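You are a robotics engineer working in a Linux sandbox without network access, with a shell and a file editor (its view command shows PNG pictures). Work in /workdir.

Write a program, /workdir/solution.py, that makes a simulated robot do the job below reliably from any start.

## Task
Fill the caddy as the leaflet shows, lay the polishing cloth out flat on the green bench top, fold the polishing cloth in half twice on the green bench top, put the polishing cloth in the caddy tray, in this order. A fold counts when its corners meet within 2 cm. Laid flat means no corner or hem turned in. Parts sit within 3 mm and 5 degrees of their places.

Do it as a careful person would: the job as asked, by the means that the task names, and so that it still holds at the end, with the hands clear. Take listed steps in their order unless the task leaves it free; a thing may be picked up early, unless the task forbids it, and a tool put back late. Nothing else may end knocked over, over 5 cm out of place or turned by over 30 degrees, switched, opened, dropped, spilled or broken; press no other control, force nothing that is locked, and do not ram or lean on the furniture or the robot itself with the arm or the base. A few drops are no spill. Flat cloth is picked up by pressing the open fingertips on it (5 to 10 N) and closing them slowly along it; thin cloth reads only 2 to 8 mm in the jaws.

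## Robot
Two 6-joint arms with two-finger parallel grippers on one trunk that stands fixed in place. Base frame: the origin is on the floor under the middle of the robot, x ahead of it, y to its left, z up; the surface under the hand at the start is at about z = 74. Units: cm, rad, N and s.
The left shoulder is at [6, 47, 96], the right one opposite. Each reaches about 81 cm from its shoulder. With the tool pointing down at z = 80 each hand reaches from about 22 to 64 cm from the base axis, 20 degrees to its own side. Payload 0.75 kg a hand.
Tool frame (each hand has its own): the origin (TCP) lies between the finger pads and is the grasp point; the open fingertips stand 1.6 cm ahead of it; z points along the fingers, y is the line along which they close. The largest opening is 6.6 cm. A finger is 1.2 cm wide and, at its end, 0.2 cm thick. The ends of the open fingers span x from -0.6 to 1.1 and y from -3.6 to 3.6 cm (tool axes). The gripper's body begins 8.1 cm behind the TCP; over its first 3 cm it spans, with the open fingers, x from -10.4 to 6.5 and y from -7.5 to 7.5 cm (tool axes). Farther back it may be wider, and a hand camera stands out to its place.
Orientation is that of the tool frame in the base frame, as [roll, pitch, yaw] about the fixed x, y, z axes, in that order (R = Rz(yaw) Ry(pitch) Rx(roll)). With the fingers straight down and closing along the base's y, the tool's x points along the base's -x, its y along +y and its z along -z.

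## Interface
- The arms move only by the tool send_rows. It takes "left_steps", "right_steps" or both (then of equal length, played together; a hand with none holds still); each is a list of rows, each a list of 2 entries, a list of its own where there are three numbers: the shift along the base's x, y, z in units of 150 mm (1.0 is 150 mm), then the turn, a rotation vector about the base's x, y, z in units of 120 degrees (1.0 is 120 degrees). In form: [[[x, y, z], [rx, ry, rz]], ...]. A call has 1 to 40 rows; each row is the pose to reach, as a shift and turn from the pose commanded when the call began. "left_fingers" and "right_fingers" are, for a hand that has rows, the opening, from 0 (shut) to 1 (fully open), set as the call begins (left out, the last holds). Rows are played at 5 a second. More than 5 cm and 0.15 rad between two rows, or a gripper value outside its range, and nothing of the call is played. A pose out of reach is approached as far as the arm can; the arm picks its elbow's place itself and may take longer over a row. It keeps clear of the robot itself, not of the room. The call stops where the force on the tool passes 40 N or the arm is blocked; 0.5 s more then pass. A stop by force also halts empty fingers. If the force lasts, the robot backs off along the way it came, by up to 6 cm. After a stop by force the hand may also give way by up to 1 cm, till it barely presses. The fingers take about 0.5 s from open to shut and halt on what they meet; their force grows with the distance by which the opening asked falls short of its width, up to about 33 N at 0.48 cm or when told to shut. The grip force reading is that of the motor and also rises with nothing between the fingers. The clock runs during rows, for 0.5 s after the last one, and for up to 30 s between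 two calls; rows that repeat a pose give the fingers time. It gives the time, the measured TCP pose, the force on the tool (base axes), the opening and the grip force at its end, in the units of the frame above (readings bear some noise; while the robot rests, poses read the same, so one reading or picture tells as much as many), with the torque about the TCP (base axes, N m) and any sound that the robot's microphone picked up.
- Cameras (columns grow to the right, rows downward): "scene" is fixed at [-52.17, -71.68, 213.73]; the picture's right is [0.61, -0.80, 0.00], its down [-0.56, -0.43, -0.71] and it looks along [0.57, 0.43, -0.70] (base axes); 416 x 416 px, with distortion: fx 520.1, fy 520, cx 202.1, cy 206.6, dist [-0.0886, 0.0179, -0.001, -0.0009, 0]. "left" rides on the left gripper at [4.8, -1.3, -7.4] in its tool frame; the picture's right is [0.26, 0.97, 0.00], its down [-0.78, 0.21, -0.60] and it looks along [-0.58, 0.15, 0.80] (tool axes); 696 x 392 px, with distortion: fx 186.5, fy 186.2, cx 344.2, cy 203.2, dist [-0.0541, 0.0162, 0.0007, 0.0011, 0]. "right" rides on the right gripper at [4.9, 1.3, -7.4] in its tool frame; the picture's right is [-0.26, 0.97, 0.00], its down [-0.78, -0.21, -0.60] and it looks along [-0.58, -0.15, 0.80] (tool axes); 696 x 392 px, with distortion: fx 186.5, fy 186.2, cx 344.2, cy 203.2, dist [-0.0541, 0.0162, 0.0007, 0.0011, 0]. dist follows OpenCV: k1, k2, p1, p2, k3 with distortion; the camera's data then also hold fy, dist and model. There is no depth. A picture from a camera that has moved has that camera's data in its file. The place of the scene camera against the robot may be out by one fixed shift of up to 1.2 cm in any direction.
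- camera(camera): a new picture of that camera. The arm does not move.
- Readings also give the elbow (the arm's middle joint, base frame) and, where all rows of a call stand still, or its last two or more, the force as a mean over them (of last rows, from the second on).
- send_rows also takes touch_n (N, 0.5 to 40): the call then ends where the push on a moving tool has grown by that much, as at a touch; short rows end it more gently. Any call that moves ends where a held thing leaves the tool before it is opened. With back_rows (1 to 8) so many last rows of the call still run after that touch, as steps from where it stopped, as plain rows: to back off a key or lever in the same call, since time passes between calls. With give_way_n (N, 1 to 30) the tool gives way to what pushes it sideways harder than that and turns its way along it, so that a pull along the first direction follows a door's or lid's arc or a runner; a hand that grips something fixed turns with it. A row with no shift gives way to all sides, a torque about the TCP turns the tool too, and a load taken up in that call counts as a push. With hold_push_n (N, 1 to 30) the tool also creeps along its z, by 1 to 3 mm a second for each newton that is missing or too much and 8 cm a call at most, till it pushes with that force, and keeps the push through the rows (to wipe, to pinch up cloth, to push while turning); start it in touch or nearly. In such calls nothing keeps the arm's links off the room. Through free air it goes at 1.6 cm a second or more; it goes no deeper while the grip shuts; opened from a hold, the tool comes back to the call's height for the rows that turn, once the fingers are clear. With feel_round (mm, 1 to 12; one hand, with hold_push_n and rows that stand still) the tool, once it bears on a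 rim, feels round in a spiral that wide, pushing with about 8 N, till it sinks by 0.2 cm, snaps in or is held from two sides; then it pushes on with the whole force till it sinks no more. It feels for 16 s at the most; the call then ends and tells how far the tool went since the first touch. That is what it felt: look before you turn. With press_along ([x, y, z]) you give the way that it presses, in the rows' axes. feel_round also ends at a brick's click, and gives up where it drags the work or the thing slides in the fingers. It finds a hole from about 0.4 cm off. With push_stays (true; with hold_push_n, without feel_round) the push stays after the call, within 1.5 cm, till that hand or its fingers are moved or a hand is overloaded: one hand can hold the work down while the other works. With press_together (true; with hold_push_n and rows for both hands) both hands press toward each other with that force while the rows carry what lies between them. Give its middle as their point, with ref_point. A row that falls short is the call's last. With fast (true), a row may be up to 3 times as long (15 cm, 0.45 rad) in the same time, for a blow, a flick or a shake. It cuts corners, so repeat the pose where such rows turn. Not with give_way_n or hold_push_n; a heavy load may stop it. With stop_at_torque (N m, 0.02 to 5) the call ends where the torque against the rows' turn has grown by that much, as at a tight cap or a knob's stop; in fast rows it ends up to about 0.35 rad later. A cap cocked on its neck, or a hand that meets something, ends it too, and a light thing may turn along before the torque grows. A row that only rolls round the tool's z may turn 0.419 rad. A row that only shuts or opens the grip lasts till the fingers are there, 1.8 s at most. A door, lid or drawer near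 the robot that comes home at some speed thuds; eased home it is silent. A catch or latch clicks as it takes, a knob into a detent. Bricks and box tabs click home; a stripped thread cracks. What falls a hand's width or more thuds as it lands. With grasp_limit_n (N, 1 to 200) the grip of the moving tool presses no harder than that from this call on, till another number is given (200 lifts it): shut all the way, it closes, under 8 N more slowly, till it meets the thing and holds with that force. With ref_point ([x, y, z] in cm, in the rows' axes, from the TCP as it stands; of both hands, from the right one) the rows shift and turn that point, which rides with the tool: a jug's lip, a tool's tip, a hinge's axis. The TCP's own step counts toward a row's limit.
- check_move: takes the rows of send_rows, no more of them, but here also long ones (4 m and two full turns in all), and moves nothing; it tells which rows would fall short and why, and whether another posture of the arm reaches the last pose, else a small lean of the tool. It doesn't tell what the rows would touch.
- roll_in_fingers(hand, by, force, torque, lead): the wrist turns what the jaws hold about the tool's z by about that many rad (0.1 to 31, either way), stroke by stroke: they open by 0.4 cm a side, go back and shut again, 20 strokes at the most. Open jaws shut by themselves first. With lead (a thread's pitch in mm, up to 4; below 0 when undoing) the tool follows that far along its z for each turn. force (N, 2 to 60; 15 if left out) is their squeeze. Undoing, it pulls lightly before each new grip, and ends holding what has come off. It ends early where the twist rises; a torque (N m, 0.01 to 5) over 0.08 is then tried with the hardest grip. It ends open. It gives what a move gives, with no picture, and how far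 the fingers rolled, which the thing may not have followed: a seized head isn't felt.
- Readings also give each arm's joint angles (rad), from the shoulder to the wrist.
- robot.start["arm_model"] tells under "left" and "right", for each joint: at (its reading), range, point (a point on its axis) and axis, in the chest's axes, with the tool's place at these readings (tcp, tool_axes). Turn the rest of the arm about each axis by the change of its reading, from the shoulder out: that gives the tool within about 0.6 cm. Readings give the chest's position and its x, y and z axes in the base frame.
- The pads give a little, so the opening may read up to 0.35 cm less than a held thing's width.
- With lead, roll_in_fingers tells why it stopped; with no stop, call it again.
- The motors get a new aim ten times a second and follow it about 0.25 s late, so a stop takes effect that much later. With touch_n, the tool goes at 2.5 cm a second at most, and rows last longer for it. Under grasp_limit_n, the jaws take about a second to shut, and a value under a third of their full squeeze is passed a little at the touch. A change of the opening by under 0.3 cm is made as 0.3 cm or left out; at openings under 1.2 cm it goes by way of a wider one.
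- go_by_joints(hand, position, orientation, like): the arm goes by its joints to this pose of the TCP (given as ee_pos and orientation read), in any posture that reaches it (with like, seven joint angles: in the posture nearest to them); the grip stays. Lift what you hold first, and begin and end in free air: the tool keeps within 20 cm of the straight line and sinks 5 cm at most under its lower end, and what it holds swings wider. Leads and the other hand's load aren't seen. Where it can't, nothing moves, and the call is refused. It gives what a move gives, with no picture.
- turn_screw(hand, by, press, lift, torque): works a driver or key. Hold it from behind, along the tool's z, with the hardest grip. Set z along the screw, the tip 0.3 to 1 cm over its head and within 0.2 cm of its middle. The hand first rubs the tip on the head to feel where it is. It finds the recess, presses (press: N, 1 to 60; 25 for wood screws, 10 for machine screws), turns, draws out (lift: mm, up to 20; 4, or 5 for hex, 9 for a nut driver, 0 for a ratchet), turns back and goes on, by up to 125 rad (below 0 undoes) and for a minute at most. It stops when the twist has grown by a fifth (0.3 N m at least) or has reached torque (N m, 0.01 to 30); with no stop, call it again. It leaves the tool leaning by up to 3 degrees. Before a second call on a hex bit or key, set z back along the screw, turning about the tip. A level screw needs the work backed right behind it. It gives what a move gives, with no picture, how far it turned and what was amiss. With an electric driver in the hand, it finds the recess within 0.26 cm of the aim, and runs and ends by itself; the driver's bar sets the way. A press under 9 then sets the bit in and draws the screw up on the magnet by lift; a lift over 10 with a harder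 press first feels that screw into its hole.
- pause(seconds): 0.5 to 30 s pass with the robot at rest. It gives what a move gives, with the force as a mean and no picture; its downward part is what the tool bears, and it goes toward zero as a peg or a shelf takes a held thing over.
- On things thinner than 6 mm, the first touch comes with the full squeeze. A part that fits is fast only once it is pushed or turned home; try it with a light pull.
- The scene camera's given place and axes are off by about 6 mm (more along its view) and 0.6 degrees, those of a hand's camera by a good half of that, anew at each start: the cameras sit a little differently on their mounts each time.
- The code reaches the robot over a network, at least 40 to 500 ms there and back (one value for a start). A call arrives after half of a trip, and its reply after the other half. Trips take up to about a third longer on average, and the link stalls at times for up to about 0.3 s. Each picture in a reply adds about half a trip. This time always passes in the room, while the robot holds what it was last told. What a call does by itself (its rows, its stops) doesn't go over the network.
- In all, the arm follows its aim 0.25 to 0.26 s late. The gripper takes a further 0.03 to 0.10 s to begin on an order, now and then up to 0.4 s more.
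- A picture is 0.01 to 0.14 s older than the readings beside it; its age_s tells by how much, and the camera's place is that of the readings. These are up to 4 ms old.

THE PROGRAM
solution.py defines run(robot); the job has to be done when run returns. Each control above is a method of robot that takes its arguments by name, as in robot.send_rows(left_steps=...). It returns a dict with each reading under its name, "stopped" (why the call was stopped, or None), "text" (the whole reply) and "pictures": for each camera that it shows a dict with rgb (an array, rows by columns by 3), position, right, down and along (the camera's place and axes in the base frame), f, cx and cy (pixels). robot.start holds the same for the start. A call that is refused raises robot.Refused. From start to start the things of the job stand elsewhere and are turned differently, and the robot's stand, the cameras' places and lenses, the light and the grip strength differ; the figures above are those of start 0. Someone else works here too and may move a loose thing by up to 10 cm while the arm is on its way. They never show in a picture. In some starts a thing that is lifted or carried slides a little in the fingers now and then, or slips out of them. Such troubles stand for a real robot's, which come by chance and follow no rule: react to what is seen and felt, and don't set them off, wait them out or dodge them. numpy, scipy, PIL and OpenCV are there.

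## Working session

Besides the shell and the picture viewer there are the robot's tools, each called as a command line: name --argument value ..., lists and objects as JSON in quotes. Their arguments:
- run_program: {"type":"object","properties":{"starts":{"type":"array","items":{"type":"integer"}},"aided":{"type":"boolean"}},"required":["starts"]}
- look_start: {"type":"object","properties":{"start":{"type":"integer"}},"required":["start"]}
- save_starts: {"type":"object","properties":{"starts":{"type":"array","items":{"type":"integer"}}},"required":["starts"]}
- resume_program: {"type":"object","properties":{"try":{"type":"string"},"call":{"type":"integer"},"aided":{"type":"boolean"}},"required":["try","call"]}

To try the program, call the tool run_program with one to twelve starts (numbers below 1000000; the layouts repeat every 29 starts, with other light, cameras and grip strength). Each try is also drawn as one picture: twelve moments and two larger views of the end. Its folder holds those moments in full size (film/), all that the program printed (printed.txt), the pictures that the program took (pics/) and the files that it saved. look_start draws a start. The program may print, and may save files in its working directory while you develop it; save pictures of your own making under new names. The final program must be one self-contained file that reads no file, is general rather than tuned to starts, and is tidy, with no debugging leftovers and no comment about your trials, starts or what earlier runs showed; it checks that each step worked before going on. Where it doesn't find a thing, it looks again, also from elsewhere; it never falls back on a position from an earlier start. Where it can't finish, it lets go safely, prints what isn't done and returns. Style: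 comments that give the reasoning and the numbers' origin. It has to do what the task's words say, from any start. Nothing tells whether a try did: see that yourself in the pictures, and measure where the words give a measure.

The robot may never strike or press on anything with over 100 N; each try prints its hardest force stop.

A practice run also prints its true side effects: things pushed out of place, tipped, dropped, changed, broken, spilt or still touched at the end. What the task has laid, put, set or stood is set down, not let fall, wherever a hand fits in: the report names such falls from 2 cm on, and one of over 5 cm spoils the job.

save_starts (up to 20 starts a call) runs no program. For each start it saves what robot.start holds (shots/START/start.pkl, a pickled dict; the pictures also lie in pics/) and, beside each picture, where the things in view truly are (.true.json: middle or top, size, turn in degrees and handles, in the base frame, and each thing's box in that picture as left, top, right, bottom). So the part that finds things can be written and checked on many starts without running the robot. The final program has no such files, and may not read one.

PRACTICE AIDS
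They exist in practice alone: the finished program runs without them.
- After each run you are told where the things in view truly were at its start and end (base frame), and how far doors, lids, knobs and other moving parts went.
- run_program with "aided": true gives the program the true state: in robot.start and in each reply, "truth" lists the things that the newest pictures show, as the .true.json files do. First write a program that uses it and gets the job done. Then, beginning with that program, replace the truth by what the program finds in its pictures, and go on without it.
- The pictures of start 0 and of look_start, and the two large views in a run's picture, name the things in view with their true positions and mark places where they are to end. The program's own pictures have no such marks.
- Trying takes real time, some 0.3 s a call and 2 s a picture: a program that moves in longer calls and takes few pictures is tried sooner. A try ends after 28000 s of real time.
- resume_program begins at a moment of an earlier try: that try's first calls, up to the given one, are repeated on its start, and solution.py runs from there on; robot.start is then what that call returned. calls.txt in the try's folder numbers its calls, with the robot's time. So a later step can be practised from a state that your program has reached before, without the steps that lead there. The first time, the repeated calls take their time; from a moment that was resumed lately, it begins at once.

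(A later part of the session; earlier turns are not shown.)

```bash
cd /workdir; ls runs/022_start437/pics | grep png | tr '\n' ' '; cat tmp/grid.py; python3 tmp/grid.py tmp/v.png 3 1.0 runs/022_start437/pics/{167_right,17[0-9]_right,18[0-9]_left,19[0-9]_left,19[0-9]_right}.png 2>&1 | tail -3
```

```text
165_right.png 166_left.png 167_right.png 170_right.png 172_right.png 174_right.png 182_right.png 185_left.png 187_left.png 190_left.png 192_left.png 195_left.png 198_right.png #!/usr/bin/env python3
"""grid.py out cols scale files... : tile pictures with their names"""
import sys, cv2, numpy as np, os
out,cols,sc=sys.argv[1],int(sys.argv[2]),float(sys.argv[3])
ims=[]
for f in sys.argv[4:]:
    crop=None
    if '@' in f: f,c=f.split('@'); crop=[int(v) for v in c.split(',')]
    im=cv2.imread(f)
    if crop: im=im[crop[1]:crop[3],crop[0]:crop[2]]
    im=cv2.resize(im,None,fx=sc,fy=sc,interpolation=cv2.INTER_CUBIC if sc>1 else cv2.INTER_AREA)
    cv2.putText(im,os.path.basename(f)[:-4],(3,14),0,0.5,(0,255,255),1); ims.append(im)
H=max(i.shape[0] for i in ims); W=max(i.shape[1] for i in ims)
rows=(len(ims)+cols-1)//cols
G=np.zeros((rows*H,cols*W,3),np.uint8)
for k,i in enumerate(ims): G[k//cols*H:k//cols*H+i.shape[0],k%cols*W:k%cols*W+i.shape[1]]=i
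cv2.imwrite(out,G)
```

```bash
cd /workdir; python3 tmp/grid.py tmp/v.png 3 1.5 runs/022_start437/pics/{182_right,185_left,187_left,190_left,192_left,195_left}.png@180,40,520,330 runs/021_start437/pics/{185_right,195_left,198_left}.png@180,40,520,330; python3 tmp/grid.py tmp/v2.png 2 1.5 runs/02[12]_start437/top_003*.png
```

```text
(no output)
```

View /workdir/tmp/v.png

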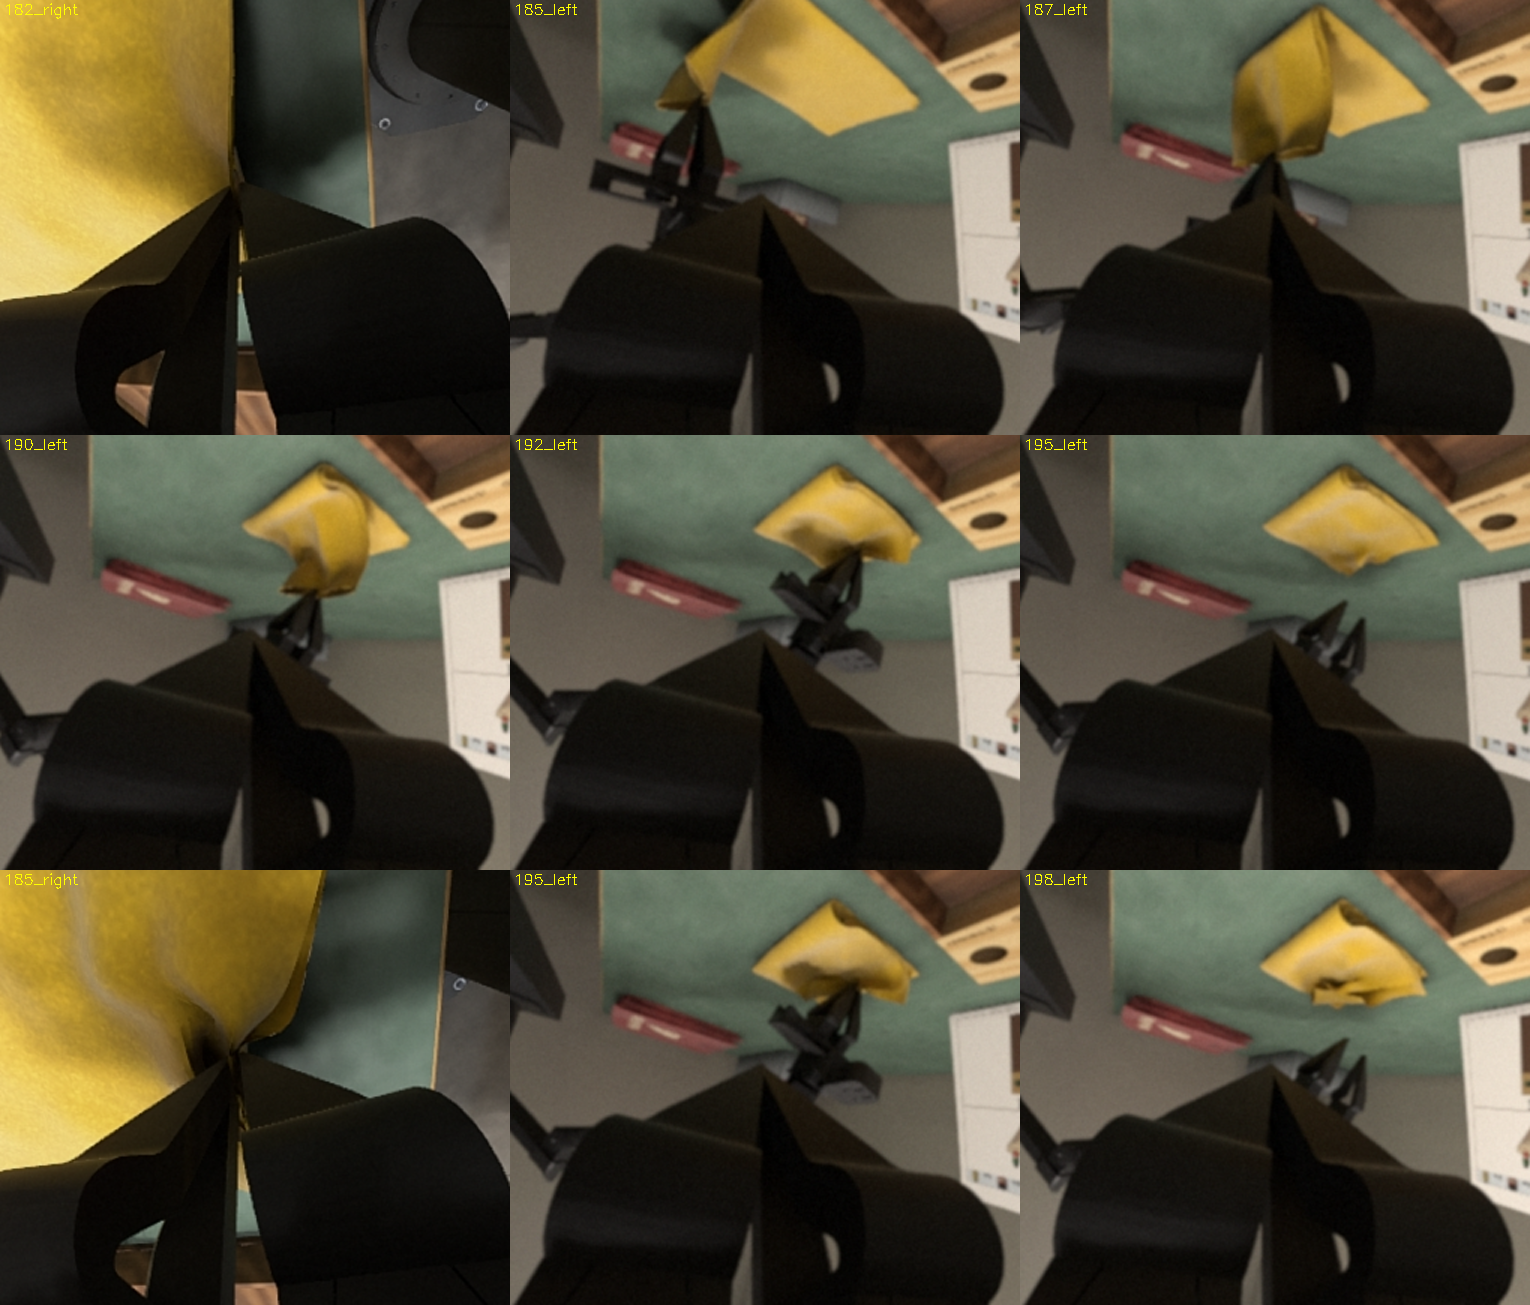

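View /workdir/tmp/v2.png

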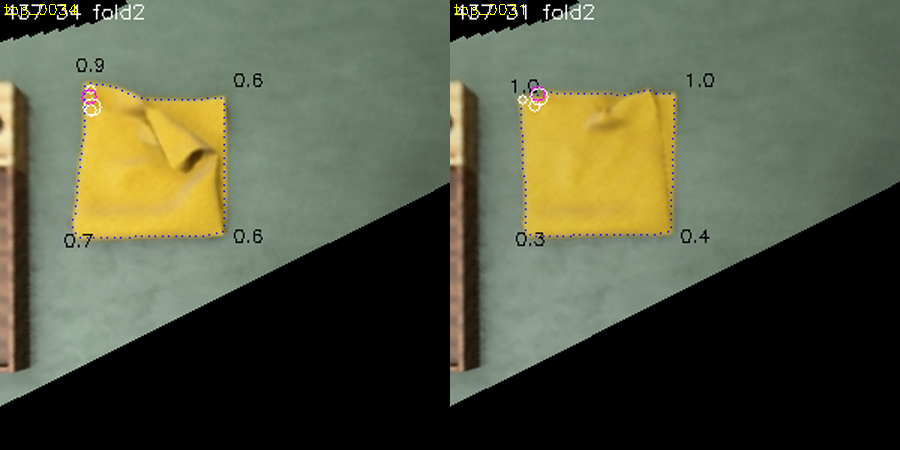

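```bash
cd /workdir
cat tmp/e13.py; grep -h "HANG\|VARI" runs/017_start43[2-9]/log.txt | cut -c1-90 | head -60; grep -n -i "force\|stop" runs/020_start437/calls.txt | head; cat runs/020_start437/printed.txt | tail -5; cat tmp/mock2.py
```

```text
def layers(robot):
    global PRESS,TRAY_IN
    robot.start['pictures']={c:robot.camera(camera=c)['pictures'][c] for c in('left','right')}
    w=Workplace(robot); cal=pickle.load(open('/workdir/runs/016_start431/cal.pkl','rb')) if os.path.exists('/workdir/runs/016_start431/cal.pkl') else CAL
    for a,(o,m) in zip(w.rig.arms,cal[0]): a.offsets,a.mount=np.array(o),np.array(m); a.goal=a.pose
    w.scene=Scene(w.rig.arms,np.array(cal[1])); w.scene.front=24.8; F=Folding(w); R=F.right
    robot.frame=(w.scene.caddy.copy(),np.array([44.3,19,74]),np.eye(3))
    def trial(tag,spot,yaw,opening,force,dip=0):
        PRESS['hold_push_n']=force; inward=flat(yaw+np.pi/2); p=Pinch(R,spot,inward,spot,yaw,opening)
        p.pose=on_tips(p.spot,rot_of(np.cross(p.across,UP)*dip)@p.pose[1])
        say('TRIAL',tag,opening,force,dip,true_cloth(F)); F.hover(p,4); F.pinch_up(p); say('   ',true_cloth(F)); F.rig.look(R)
        F.lines({R:[lifted(p.pose,.4)]},5,hold=1); F.bear_down([p],0); F.press([p],1.1,5); F.lines({R:[lifted(p.pose,5)]},10); PRESS['hold_push_n']=6
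    for opening,force in((4.5,6),(6.0,6),(4.5,10),(4.5,2.5)): trial('open edge',np.array([42,-14.,74.1]),0,opening,force)
    O=F.look('strip'); C=O.quadrangle()[0]
    ends=[(C[0]+C[3])/2,(C[1]+C[2])/2]; m=(ends[0]+ends[1])/2; p=Pinch(R,m,AHEAD,m,0.0,6.0); F.hover(p); F.pinch_up(p); L=(SIDE-6)/2; end=F.spot(32,10,0); yaw=np.pi/2
    F.carry({R:[(p.spot+UP*(L+3),0)]},8,hold=2); say('hang',true_cloth(F)); F.rig.look()
    F.carry({R:[(end+AHEAD*(L+5)+UP*(L+3),yaw)]},8,hold=4); say('hang',true_cloth(F))
    F.carry({R:[(end+AHEAD*a+UP*h,yaw) for a,h in((L+4,L-.5),(L-3,L-3),(3,4),(0,.9))]},8); F.release({R:-AHEAD})
    O=F.look('fold2'); C=O.quadrangle()[0]; s=(C[0]+C[1])/2
    trial('spine top',s+AHEAD*3.5,-np.pi/2,5.5,6); trial('spine wall',s+AHEAD*2.1,-np.pi/2,5.0,6,.07)
    O=F.look('again'); F.put_in_tray(O,O.quadrangle()[0]); F.view_of(F.left,[40,w.scene.caddy[1],74],26); say('END',robot.n,robot.t,true_cloth(F))
def main(robot):
    global ROLL,LEFT_YAW,TRAY_IN
    if START==431: return layers(robot)
    w=quick(robot); F=Folding(w); k=START%12
    ROLL=[0,np.pi/2,-np.pi/2][k%3]; LEFT_YAW=D([-45,-85][k//3%2])
    O=F.look('heap')
    try: F.open_out(O)
    except Trouble as t: say('TROUBLE',t); F.let_go()
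    O=F.look('spread'); C,gap=O.quadrangle()
    if O.area<.9*SIDE**2 or gap>3 or robot.t>330: return
    F.fold_once(O,C); O=F.look('fold1'); F.fold_again(O,O.quadrangle()[0],[4.5,6.0][k//6])
    O=F.look('fold2'); F.put_in_tray(O,O.quadrangle()[0])
    F.view_of(F.left,[40,w.scene.caddy[1],74],26); say('END',robot.n,robot.t,true_cloth(F))
CAL=([([0.0028666875812279396, -0.0015133882953497436, 0.0067047842128433385, -0.047070124272722835, 0.049620680521147154, -0.0033491865941309893], [0.10154057249271319, -0.10255658557989594, -0.11895962988491131, -0.003048196283411564, 0.004923608798131021, 0.00014645411951233394]), ([0.03615815915530313, 0.003019249549106009, -0.00855188056929264, -0.06348579751494364, 0.01194890920782117, -0.06062626526371408], [-0.4261444710365116, -0.43954095781772895, 0.2469858915257797, -0.0030895846884900417, -0.0032736140775515817, -0.0003296327270704478])], [43.534747607099064, 19.588340952902534, 0.009976525909229442])
HANG left 36 91.7 33.6 [37.8, 6.0, 96.4] T[[41.4,-4.5,33.0],[36.9,-2.5,53.5],[40.4,2.0,33.
HANG right 52 128.8 35.2 [42.6, -3.2, 94.8] T[[35.8,-1.0,33.9],[42.4,-2.4,19.6],[42.0,-4.5
HANG left 68 169.1 33.6 [40.2, 6.4, 96.4] T[[37.3,-2.8,34.7],[36.1,-0.9,56.1],[33.3,6.5,31
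HANG right 84 207.6 34.4 [39.8, -7.2, 95.6] T[[37.9,-0.1,34.0],[40.9,-5.7,20.0],[39.9,-3.6
HANG left 100 245.1 36.0 [37.0, 8.0, 94.0] T[[40.5,-2.3,32.7],[36.5,-0.0,54.5],[34.2,3.6,2
HANG right 116 283.4 36.0 [38.2, -8.0, 94.0] T[[37.1,0.8,33.5],[38.5,-8.1,19.8],[37.3,1.8,
HANG left 132 320.7 35.6 [38.2, 8.4, 94.4] T[[39.3,-3.6,31.6],[36.6,-0.3,56.7],[36.6,3.8,2
HANG left 37 90.2 27.6 [35.4, 3.2, 102.4] T[[35.6,3.1,28.1],[40.8,-3.7,38.7],[38.6,4.5,52.
HANG right 53 128.3 39.6 [42.6, -4.8, 90.4] T[[35.6,1.1,57.1],[38.1,6.9,30.7],[41.4,-4.8,1
HANG left 37 87.6 28.8 [38.6, 0.8, 101.2] T[[39.1,-1.3,27.2],[39.3,-6.0,40.0],[40.4,3.1,51
HANG right 53 124.5 38.4 [29.0, -0.4, 91.6] T[[37.8,0.3,56.3],[30.4,1.4,28.7],[30.5,2.5,14
HANG left 69 162.1 35.6 [41.0, 6.4, 94.4] T[[41.1,6.4,19.8],[38.4,-3.5,30.4],[39.5,-2.9,56
HANG right 85 200.4 39.6 [39.8, 0.0, 90.4] T[[37.7,-0.0,56.0],[33.1,3.0,29.9],[40.5,0.7,15
HANG right 109 263.4 39.6 [39.0, 2.4, 90.4] T[[38.6,-1.2,56.4],[32.2,1.5,31.7],[38.9,2.3,1
HANG left 35 95.3 28.8 [35.4, 4.0, 101.2] T[[35.5,3.6,27.2],[33.4,0.4,38.8],[38.4,4.7,53.1
HANG right 51 137.2 37.6 [37.4, 2.4, 92.4] T[[37.0,0.8,57.1],[35.5,-0.4,32.2],[37.4,3.0,17
HANG left 67 178.6 36.0 [38.6, 4.0, 94.0] T[[38.7,3.2,20.0],[34.3,-2.5,34.4],[37.2,-0.0,55
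HANG right 83 217.5 36.4 [44.6, -2.8, 93.6] T[[36.8,1.2,57.1],[36.5,-5.6,32.7],[45.8,-1.5,
HANG left 99 256.3 34.4 [39.8, -1.6, 95.6] T[[40.0,-2.7,20.9],[31.9,0.6,37.6],[37.0,1.0,55
HANG right 115 295.3 36.8 [41.4, -0.4, 93.2] T[[36.6,1.1,56.6],[34.6,4.4,32.3],[40.6,0.1,1
HANG left 131 334.0 36.0 [38.6, 5.6, 94.0] T[[38.7,5.7,19.7],[43.2,-1.5,33.6],[36.0,-2.0,5
HANG left 35 98.1 26.4 [37.0, 5.2, 103.6] T[[37.6,3.4,28.3],[41.8,-2.4,43.4],[39.3,4.7,48.
HANG right 51 141.2 38.8 [40.2, 1.2, 91.2] T[[34.8,1.3,58.2],[35.5,-0.7,30.3],[40.5,2.0,16
HANG left 35 89.4 36.8 [35.4, 6.8, 93.2] T[[43.1,4.7,28.9],[35.8,6.4,18.8],[43.7,-3.2,33.9
HANG right 51 127.3 40.0 [30.6, -2.4, 90.0] T[[35.8,5.9,29.6],[36.2,2.1,57.9],[39.2,-1.7,2
HANG left 38 85.7 32.8 [40.2, 6.8, 97.2] T[[38.8,1.5,33.2],[39.0,-0.1,54.1],[38.9,1.2,32.5
HANG right 54 120.3 35.6 [42.6, -4.8, 94.4] T[[36.5,-3.5,33.8],[42.4,-3.5,19.3],[34.9,-2.7
HANG left 70 154.9 37.2 [38.2, 6.8, 92.8] T[[37.3,3.0,33.4],[37.6,0.6,56.1],[37.1,0.1,29.6
HANG right 86 189.1 37.2 [40.2, -6.8, 92.8] T[[38.6,2.0,30.9],[41.4,-7.2,18.8],[35.6,-3.2,
HANG left 102 223.6 35.6 [35.4, 8.4, 94.4] T[[38.5,3.3,32.9],[37.9,1.0,56.5],[35.5,-1.6,30
HANG right 118 258.0 35.6 [37.4, -7.2, 94.4] T[[37.6,-3.2,33.2],[38.6,-7.9,20.2],[38.2,-1.
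HANG left 134 291.9 34.4 [39.0, 8.0, 95.6] T[[38.8,-3.2,33.3],[37.2,-0.7,56.6],[33.0,2.7,3
HANG left 36 95.5 29.6 [39.8, 4.8, 100.4] T[[41.8,-2.7,30.4],[40.5,0.5,24.0],[37.3,-6.2,41
HANG right 53 141.0 35.6 [38.2, -5.6, 94.4] T[[36.1,1.7,33.0],[35.4,-0.4,53.0],[39.3,-0.6,
HANG left 69 182.4 36.8 [43.0, 2.8, 93.2] T[[31.6,1.4,29.4],[44.5,2.8,18.9],[37.5,-3.7,33.
HANG right 86 228.0 40.8 [35.0, 5.2, 89.2] T[[43.6,2.7,27.1],[36.2,-0.2,56.0],[38.0,-4.0,2
HANG right 111 295.5 40.4 [34.6, 2.8, 89.6] T[[43.5,2.8,28.0],[36.5,-0.7,56.8],[39.0,-5.0,
from mock import *
import mock
class M2(Mock):
    hang=None; fold=.17
    def send_rows(s,**k):
        before=dict(s.w); r=Mock.send_rows(s,**k)
        for n,a in s.arms.items():
            if k.get(n+'_fingers')==0 and s.hang and norm((a.pose[0]-HANG)[:2])<9: s.w[n]=s.fold if a.pose[0][2]>97 and n=='right' else .06
            if k.get(n+'_fingers')==0 and before[n] in(.06,.17): s.w[n]=before[n]
        return s.reply()
    def camera(s,camera):
        if camera=='scene' or not s.hang or abs(s.arms[camera].pose[1][2,2])>.1: return Mock.camera(s,camera)
        pic=dict(START0['pictures'][camera]); a=s.arms[camera]; a.width=s.w[camera]; v=View(pic,a); im=np.zeros((392,696,3),np.uint8); im[:]=(130,150,125)
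        L=s.hang[0]; P=HANG+np.array([[0,0,0],[1,1,-L],[6,2,13-L],[-5,-4,13-L],[0,3,13-L],[1,-2,13-L]]); u=v.project(np.linspace(P[:,None],P[None],8).reshape(-1,3),spread=30); u=u[u[:,0]>-9e3]
        cv2.fillConvexPoly(im,cv2.convexHull(u.astype(np.int32)),(135,100,10)); pic['rgb']=im
        return dict(pictures={camera:pic})
mock.Mock=M2; Mock=M2.__mro__[1]
for cy in map(int,sys.argv[1:]):
    print('=====',cy); m,w,F=setup(cy); e=F.edge
    def apex(ways):
        if list(ways)==[F.right]: m.poly=poly((31,e-23),(44,e-36),(54,e-34),(47,e-5))
    hooked(m,F,'release',apex)
    def nxt(*a):
        if len(m.hang)>1: m.hang=m.hang[1:]
    hooked(m,F,'pass_on',nxt)
    for fold,hang in((.17,[20,35,41,41]),(.06,[30,41])):
        m.fold=fold; m.hang=hang; m.poly=poly((47,cy-42),(40,cy-49),(38,cy-58),(50,cy-63),(56,cy-53),(53,cy-48))
        t=time.time(); O=F.look('x'); F.open_out(O); print('cpu',time.time()-t,m.t)
    m.hang=None; F.release=lambda *a:Handling.release(F,*a)
    m.poly=rect(27,58.5,e,e-31.5); O=F.look('f'); F.fold_once(O,O.quadrangle()[0])
    m.poly=rect(27.5,59,e-1.75,e-17.5); O=F.look('1'); C=O.quadrangle()[0]; F.fold_again(O,C,6)
    m.poly=rect(29.5,45.3,e-1.75,e-17.5); O=F.look('2'); F.put_in_tray(O,O.quadrangle()[0]); print(m.t)
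```

```bash
cd /workdir; cat src/e_scene.py; sed -n 1,60p src/f_plan.py; cat runs/017_start437/log.txt | cut -c1-260
```

```text
# ---------------------------------------------------------------- what stands in the way

BOARD_HALF, BOARD_TOP = np.array([16.0, 5.0]), 1.2
LEAFLET_HALF, LEAFLET_HEIGHT, LEAFLET_DEPTH = 21.0, 26.5, 13.4      # an A3 sheet leaning back


def hand_balls(opening):
    """The hand as balls in tool axes: rows of x, y, z and radius."""
    balls = []
    for z in (TIP, 0.8, 0.0, -1.0, -2.2, -3.5, -5.0, -6.5):        # the fingers' wedges
        back = TIP - z
        xs = np.linspace(-0.6 - 0.195 * back, min(0.9 + 0.3 * back, 2.9), 3)
        balls += [(x, side * (opening / 2 + y), z, 0.0) for x in xs for side in (1, -1)
                  for y in (0.0, min(0.25 + 0.37 * back, 2.6))]
    # The body as the robot's description gives it, the camera's housing and the wrist.
    balls += [(x, y, -8.7, 1.0) for x in np.linspace(-9.8, 5.9, 9) for y in np.linspace(-6.9, 6.9, 8)]
    balls += [(x, y, -11.0, 1.0) for x in (-9.8, 5.9) for y in np.linspace(-6.9, 6.9, 8)]
    balls += [(5.8, y, -7.0, 1.2) for y in (-3.0, -1.0, 1.0, 3.0)]
    return np.array(balls + [(0, 0, z, 4.5) for z in (-13, -17, -21)])


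class Scene:
    """Where the caddy, the board, the leaflet and the bottles are, and how to keep clear of them."""

    def __init__(self, arms, caddy):
        self.arms, self.caddy = arms, caddy
        self.board = self.leaflet = self.front = None
        self.bottles = [Bottle(name, self) for name in BOTTLES]

    def find_furniture(self, views):
        """Find the bench's front edge, the board beside the caddy and the leaflet behind it."""
        xs, ys = np.arange(10, 95, 0.5), self.caddy[1] + np.arange(-45, 60, 0.5)

        def board(x, y):
            outside = np.maximum(np.abs(x) - BOARD_HALF[0], np.abs(y) - BOARD_HALF[1])
            return outside < 0, 2.0 * ((outside > 0.3) & (outside < 2))

        def leaflet(x, y):
            within = np.abs(y) < LEAFLET_HALF
            return (within & (x > 0.2) & (x < 1.8),
                    within & (x < -0.2) & (x > -1.8) | ~within & (np.abs(y) < 24) & (np.abs(x + 0.5) < 1.5))

        def paper(view):
            return ramp(view.sat, 0.3, 0.22) * ramp(view.val, 140, 170) * (1 - view.bench()), view.bench()

        votes = votes_from_above(views, lambda view: (wood(view), view.bench()), xs, ys, BENCH_Z + BOARD_TOP)
        votes[0][self.caddy_distance(grid(xs, ys, BENCH_Z)) < 0.5] = -1
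        place, score = match_shape(votes, xs, ys, board, 20, np.radians(np.arange(-44, 45, 2)))
        self.board = place if score > 0.8 else None
        votes = votes_from_above(views, paper, xs, ys, BENCH_Z)
        # The front edge is where the green begins.
        green = np.tanh(votes[1][xs < self.caddy[0]] / 2).mean(1)
        self.front = xs[np.cumsum(green + 0.2).argmin()] + 0.25
        place, score = match_shape([np.tanh(v / 2) for v in votes], xs, ys, leaflet, 25,
                                   np.radians(np.arange(-44, 45, 2)))
        self.leaflet = place if score > 0.25 else None

    def caddy_distance(self, points):
        origin, rot = caddy_pose(self.caddy)
        p = (points - origin) @ rot
        whole = box_distance(np.concatenate([np.abs(p[..., :2]) - CADDY_HALF, p[..., 2:] - CADDY_TOP], -1))
        inner = CADDY_HALF - CADDY_WALL
        in_tray = np.minimum.reduce([p[..., 0] + inner[0], BLOCK_X - p[..., 0], inner[1] - np.abs(p[..., 1])])
        over_tray = np.minimum(np.hypot(in_tray, np.maximum(p[..., 2] - CADDY_TOP, 0)), p[..., 2] - CADDY_FLOOR)
        return np.where(in_tray > 0, over_tray, whole)

    def hole(self, bottle):
        """Where the bottle's base belongs."""
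        return in_caddy(self.caddy, (HOLE_X, HOLES[bottle.name][0], CADDY_FLOOR))

    def move_caddy(self, place):
        self.caddy = place
        for bottle in self.bottles:
            if bottle.seated:
                bottle.base = self.hole(bottle)

    def known(self, but=None):
        return [b for b in self.bottles if b is not but and b.base is not None]

    def distance(self, points, skip=None, caddy=True):
        """From points to the nearest thing, with one bottle left out."""
        out = [points[..., 2] - BENCH_Z] + ([self.caddy_distance(points)] if caddy else [])
        for arm in self.arms:         # the robot's platform and the arms' feet, from the pictures
            p = points - arm.shoulder
            out += [box_distance(np.stack([p[..., 0] - 11.5, p[..., 2] + 12.5], -1)),
                    box_distance(np.stack([norm(p[..., :2]) - 8.5, p[..., 2] - 4.0], -1))]
        if self.board is not None:
            p = (points - at_height(self.board, BENCH_Z)) @ rot_z(self.board[2])
            out.append(box_distance(np.concatenate(
                [np.abs(p[..., :2]) - BOARD_HALF - 0.15, p[..., 2:] - BOARD_TOP], -1)))
        if self.leaflet is not None:
            x, y, z = np.moveaxis((points - at_height(self.leaflet, BENCH_Z)) @ rot_z(self.leaflet[2]), -1, 0)
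            front = (z * LEAFLET_DEPTH - x * LEAFLET_HEIGHT) / np.hypot(LEAFLET_DEPTH, LEAFLET_HEIGHT)
            out.append(box_distance(np.stack([front, np.abs(y) - LEAFLET_HALF - 0.5, z - LEAFLET_HEIGHT], -1)))
        out += [bottle.distance(points) for bottle in self.known(skip)]
        return np.minimum.reduce(out)

    def clearance(self, poses, balls, skip=None):
        """For each tool pose, the least gap between the balls that ride on it and the scene."""
        points = np.array([p + balls[:, :3] @ rot.T for p, rot in poses])
        return (self.distance(points, skip) - balls[:, 3]).min(1)

    def uncovered(self, view, but):
        """1 for the pixels that show neither the fingers nor a known bottle other than but."""
        mask = view.free.copy()
        for bottle in self.known(but):
            pixels = view.project(bottle.rims())
            if pixels.min() > -9e3:
                cv2.fillConvexPoly(mask, cv2.convexHull(pixels.astype(np.int32)), 0)
        return mask

    @staticmethod
    def raised(arm, pose, height):
        """The pose so much higher, and nearer as far as need be: higher up the arm reaches less far."""
        p = pose[0] + UP * height
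        for _ in range(15):
            if arm.reaches((p, pose[1])):
                break
            p = p - flat(arm.bearing(p))
        return p, pose[1]

    def route(self, arm, goal, balls, skip=None):
        """Poses that lead the arm to the goal clear of things: straight if so, else over them."""
        ends = min(self.clearance([arm.pose, goal], balls, skip).min(), 1.5)
        best = (-np.inf, [goal])
        for first, last in ((0, 0), (0, 4), (4, 0), (4, 4), (9, 4), (4, 9), (9, 9), (14, 9), (14, 14), (19, 19)):
            poses = [self.raised(arm, pose, height)
                     for pose, height in ((arm.pose, first), (goal, last)) if height] + [goal]
            try:
                path = np.array([arm.angles] + arm.swing(*poses, speed=8))
            except Trouble:
                continue
            gaps = self.clearance([arm.forward(q) for q in path], balls, skip)
            # Near the ends the gap can't be wider than it is there; on the way it should be 2 cm.
            way = np.array([arm.forward(q)[0] for q in path])
            away = np.minimum(norm(way - way[0]), norm(way - way[-1]))
            short = (gaps - np.minimum(2.0, ends - 0.25 + 0.3 * away)).min()
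            if short >= 0:
                return poses
            best = max(best, (short, poses), key=lambda b: b[0])
        return best[1]


# ---------------------------------------------------------------- planning a bottle's move

YAWS = np.radians(np.arange(0, 360, 15))
HOLE_DEPTH = CADDY_TOP - CADDY_FLOOR


def gripping(base, frame, yaw, grip):
    """The tool pose that holds a bottle, from the side yaw round the bottle's axis.

    A grip is how far along the axis the bottle is held, the fingers' tilt against the axis,
    and how far the TCP stays short of the axis.
    """
    along, tilt, shy = grip
    rot = frame @ tool(yaw, tilt)
    return base + frame[:, 2] * along - rot[:, 2] * shy, rot


def grip_of(held):
    """The grip for a bottle's base and axis in tool axes."""
    base, axis = held
    tilt = np.arctan2(-axis[0], -axis[2])
    along = -base[0] / axis[0] if abs(axis[0]) > 0.25 else -base @ axis
    return along, tilt, base[2] + along * axis[2]


def posture_cost(arm, pose, rise):
    """How awkward it is to come down on a pose from so high above it; infinite if it can't be done.

    The wrist must stay bent, as straightened it is singular and the arm can't follow a line.
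    """
    cost = 0.0
    for at in (pose, lifted(pose, rise)):
        q = arm.inverse(at)
        if q is None or q[4] < 0.35 or not arm.within_limits(q) or abs(q[5]) > 2.7:
            return np.inf
        cost = max(cost, 2 * max(0.7 - q[4], 0) + 2 * max(0.75 - q[2], 0) + 0.1 * abs(q[3]) + 0.05 * abs(q[5]))
    return cost


class Planner:
    """Chooses how to take a bottle and where to put it.

    Only a nearly end-on grip lets the camera watch the base go into its hole. A bottle that
    can't be taken so is first stood up in a free place, or, failing that, laid down there.
    """

    def __init__(self, arm, scene):
        self.arm, self.scene = arm, scene

    def rate(self, bottle, poses, rises):
        """For each tool pose at the bottle: its cost, and the opening to come or leave with."""
        costs = np.array([posture_cost(self.arm, pose, rise) for pose, rise in zip(poses, rises)])
        usable = np.flatnonzero(np.isfinite(costs))
        rated, openings = np.full(len(poses), np.inf), np.zeros(len(poses))
        for play, extra in ((0.9, 0.0), (0.45, 0.5)) if len(usable) else ():
            balls = hand_balls(2 * (bottle.radius + play))
            down, near, above = (self.scene.clearance([lifted(poses[i], h) for i in usable], balls, bottle)
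                                 for h in (0.0, 0.7, 3.0))
LOOK heap 21 57.6 1 0.22 [5.09, 16.72, 19.01, 22.76] 3.41 T[[42.0,-28.2,0.1],[37.3,-35.7,1.7],[54.3,-36.7,0.1],[53.2,-22.2,0.1]] open 0.23 top 80.7
  hover right 23 [0.2, 0.0] 0.8700000047683716 yaw [50.0, 0.0, -0.0] c0 [4.5, 3.8]
  pressed [[[0.26, 0.01, 0.0], 10.2]]
  shut [[[0.41, -0.07, -0.03], 0.19, 33.0]]
  up [0.19] 70.8
HANG left 35 89.4 36.8 [35.4, 6.8, 93.2] T[[43.1,4.7,28.9],[35.8,6.4,18.8],[43.7,-3.2,33.9],[33.3,1.7,57.3]] open 0.14 top 132.9
  grip left 40 -12.0 [35.83, 6.61, 94.23] [0.03, -0.25, -0.57] 0.16 c1 in tool [1.3, -0.2, -0.6]
HANG right 51 127.3 40.0 [30.6, -2.4, 90.0] T[[35.8,5.9,29.6],[36.2,2.1,57.9],[39.2,-1.7,29.8],[30.7,-2.3,15.5]] open 0.16 top 132.3
  folds [[6.99, 1.77, [37.83, -5.31, 105.6]], [10.08, 0.2, [30.9, -1.0, 105.6]]]
  grip right 56 102.0 [38.03, -5.15, 105.12] [0.21, 0.16, -0.48] 0.19 c2 in tool [1.9, -0.9, 4.4]
  carry stopped out of reach [[[32.79, -1.21, 123.5], [1.08, 0.3, 0.77, -0.05, 1.28, -1.16], [-3.8, 5.1, -4.3]], [[36.14, -12.11, 107.07], [0.86, -0.19, 2.17, -0.22, -0.02, -0.1], [1.7, 1.6, -5.0]]]
  carry stopped out of reach [[[32.66, -1.28, 123.32], [1.08, 0.3, 0.77, -0.04, 1.29, -1.13], [-3.8, 5.8, -5.1]], [[36.11, -12.16, 107.07], [0.86, -0.19, 2.17, -0.23, -0.02, -0.1], [2.2, 0.5, -3.2]]]
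  hang 26.46 T[[30.0,-31.2,15.6],[23.7,-4.8,30.3],[26.7,-17.7,3.9],[32.8,-34.6,15.5]] open 0.17 top 104.9
  drawn T[[47.1,-27.9,0.1],[45.1,-0.9,13.3],[29.8,-17.2,0.1],[48.2,-31.2,0.1]] open 0.45 top 87.8
APEX 68 T[[47.6,-26.2,0.1],[45.1,-0.8,13.1],[31.8,-18.7,0.1],[51.1,-30.3,0.1]] open 0.54 top 87.6
   tip [31.35, -18.76] 0.99 0.13 25.0 c2 [-0.4, -0.1]
   tip [50.97, -35.02] 4.27 0.61 36.14 c3 [-0.2, -4.7]
  hover right 70 [0.0, 0.0] 0.9599999785423279 yaw [73.0, 0.0, -23.0] c2 [-0.4, -0.1]
  pressed [[[0.51, 0.32, 0.09], 8.1]]
  shut [[[0.43, 0.42, 0.06], 0.0, 24.6]]
  up [0.0] 186.0
  hover right 80 [0.8, -0.2] 0.8899999856948853 yaw [73.0, 0.0, -23.0] c2 [-0.6, -0.1]
  pressed [[[0.14, 0.02, 0.03], 9.9]]
  shut [[[0.26, 0.2, 0.06], 0.26, 7.7]]
  up [0.26] 202.3
  hang [-85.0, 112.0] 27.44 T[[58.2,2.4,7.2],[60.2,1.9,34.8],[66.0,-26.1,30.3],[66.4,-26.6,5.7]] open 0.18 top 109.7
  laid T[[53.0,2.5,0.1],[28.1,2.2,4.8],[31.3,-27.4,0.7],[57.3,-27.4,1.0]] open 0.92 top 78.9
  pressed [[[-0.03, 0.02, 0.04], 8.5]]
  undone [[[0.69, 0.21, 0.08], 4.38]]
LOOK spread 105 241.8 3 0.98 [30.71, 30.15, 31.84, 31.71] 1.35 T[[53.0,2.5,0.1],[25.4,2.4,0.1],[27.4,-28.8,0.1],[57.3,-27.4,1.0]] open 0.98 top 75.8
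  sighted right 107 [-0.2, -0.2] [0.0, 0.0] 0.0 [0.9200000166893005, 0.9399999976158142] [42.18, -27.0, 74.2] 0.0
  sighted left 109 [0.2, 0.2] [0.4, 0.0] -0.2 [0.8899999856948853, 0.8999999761581421] [39.9, 1.05, 74.2] 0.0
  before T[[53.0,2.5,0.1],[25.4,2.4,0.1],[27.4,-28.8,0.1],[57.3,-27.4,1.0]] open 0.98 top 75.8
  pressed [[[0.13, -0.29, -0.18], 9.2], [[-0.13, 0.02, -0.0], 12.0]]
  shut [[[0.34, -0.48, -0.15], 0.77, 4.2], [[-0.13, 0.04, 0.01], 0.22, 32.4]]
  up [0.22, 0.22] 273.7
  after T[[53.7,3.9,0.1],[26.3,2.1,0.1],[28.9,-29.2,0.1],[55.4,-27.0,1.0]] open 0.89 top 77.2
  hang [0.0, 0.0] 28.33 T[[28.1,3.7,3.7],[28.0,3.2,3.7],[59.4,4.6,3.7],[58.9,6.5,3.8]] open 0.09 top 93.3
  laid T[[28.3,2.1,0.1],[28.1,1.6,0.1],[59.5,1.5,0.1],[59.1,1.1,1.2]] open 0.49 top 77.3
LOOK fold1 132 305.3 3 0.49 [31.76, 14.96, 31.78, 15.19] 0.66 T[[28.4,2.2,0.1],[28.2,1.7,0.1],[59.6,1.3,0.1],[59.2,0.9,1.2]] open 0.52 top 75.4
  sighted right 134 [-0.4, -0.6] [0.4, 0.0] -0.6 [0.8999999761581421, 0.9100000262260437] [43.68, -11.71, 74.2] 17.19
  sighted left 137 [0.0, 0.0] [0.2, 0.4] -0.57 [0.8899999856948853, 0.9700000286102295] [43.79, -0.04, 74.2] 17.19
  before T[[28.4,2.2,0.1],[28.2,1.7,0.1],[59.6,1.3,0.1],[59.2,0.9,1.2]] open 0.52 top 75.4
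  pressed [[[0.18, -0.25, -0.17], 8.7], [[0.59, 0.58, -0.02], 9.2]]
  shut [[[0.45, -0.49, -0.18], 0.19, 32.9], [[0.71, 0.9, -0.02], 0.26, 27.1]]
  up [0.19, 0.26] 334.4
  after T[[30.2,1.9,0.1],[28.7,0.8,0.1],[58.4,-1.8,0.1],[55.9,-1.1,1.2]] open 0.45 top 77.0
  hang T[[48.2,-0.5,1.9],[43.2,-10.8,0.1],[52.5,-8.9,0.1],[52.0,-2.2,3.6]] open 0.12 top 91.9
  laid T[[45.7,0.2,0.1],[43.2,-10.9,0.1],[51.8,-10.6,0.1],[46.4,-2.0,1.5]] open 0.27 top 78.3
LOOK fold2 155 361.6 1 0.3 [15.27, 14.63, 21.79, 22.38] 5.64 T[[45.5,0.2,0.1],[43.2,-10.9,0.1],[51.6,-10.4,0.1],[45.2,-1.5,1.5]] open 0.31 top 77.8
  hover left 158 [0.0, -1.2] 0.8700000047683716 yaw [-99.0, 20.0, 0.0] c1 [-12.6, 2.0]
  pressed [[[0.41, -0.67, 0.81], 1.7]]
  shut [[[0.34, -0.97, 0.43], 0.22, 31.9]]
  up [0.22] 383.9
  over tray T[[45.2,21.1,2.5],[39.9,5.0,0.5],[50.0,5.6,0.1],[45.7,22.5,6.4]] open 0.19 top 95.2
  placed T[[44.5,20.6,0.7],[40.1,5.0,4.3],[49.7,5.6,0.1],[42.6,27.8,0.7]] open 0.28 top 80.7
END 172 404.6 T[[44.5,20.6,0.7],[40.1,5.0,4.3],[49.7,5.6,0.1],[42.6,27.8,0.7]] open 0.28 top 80.7
```

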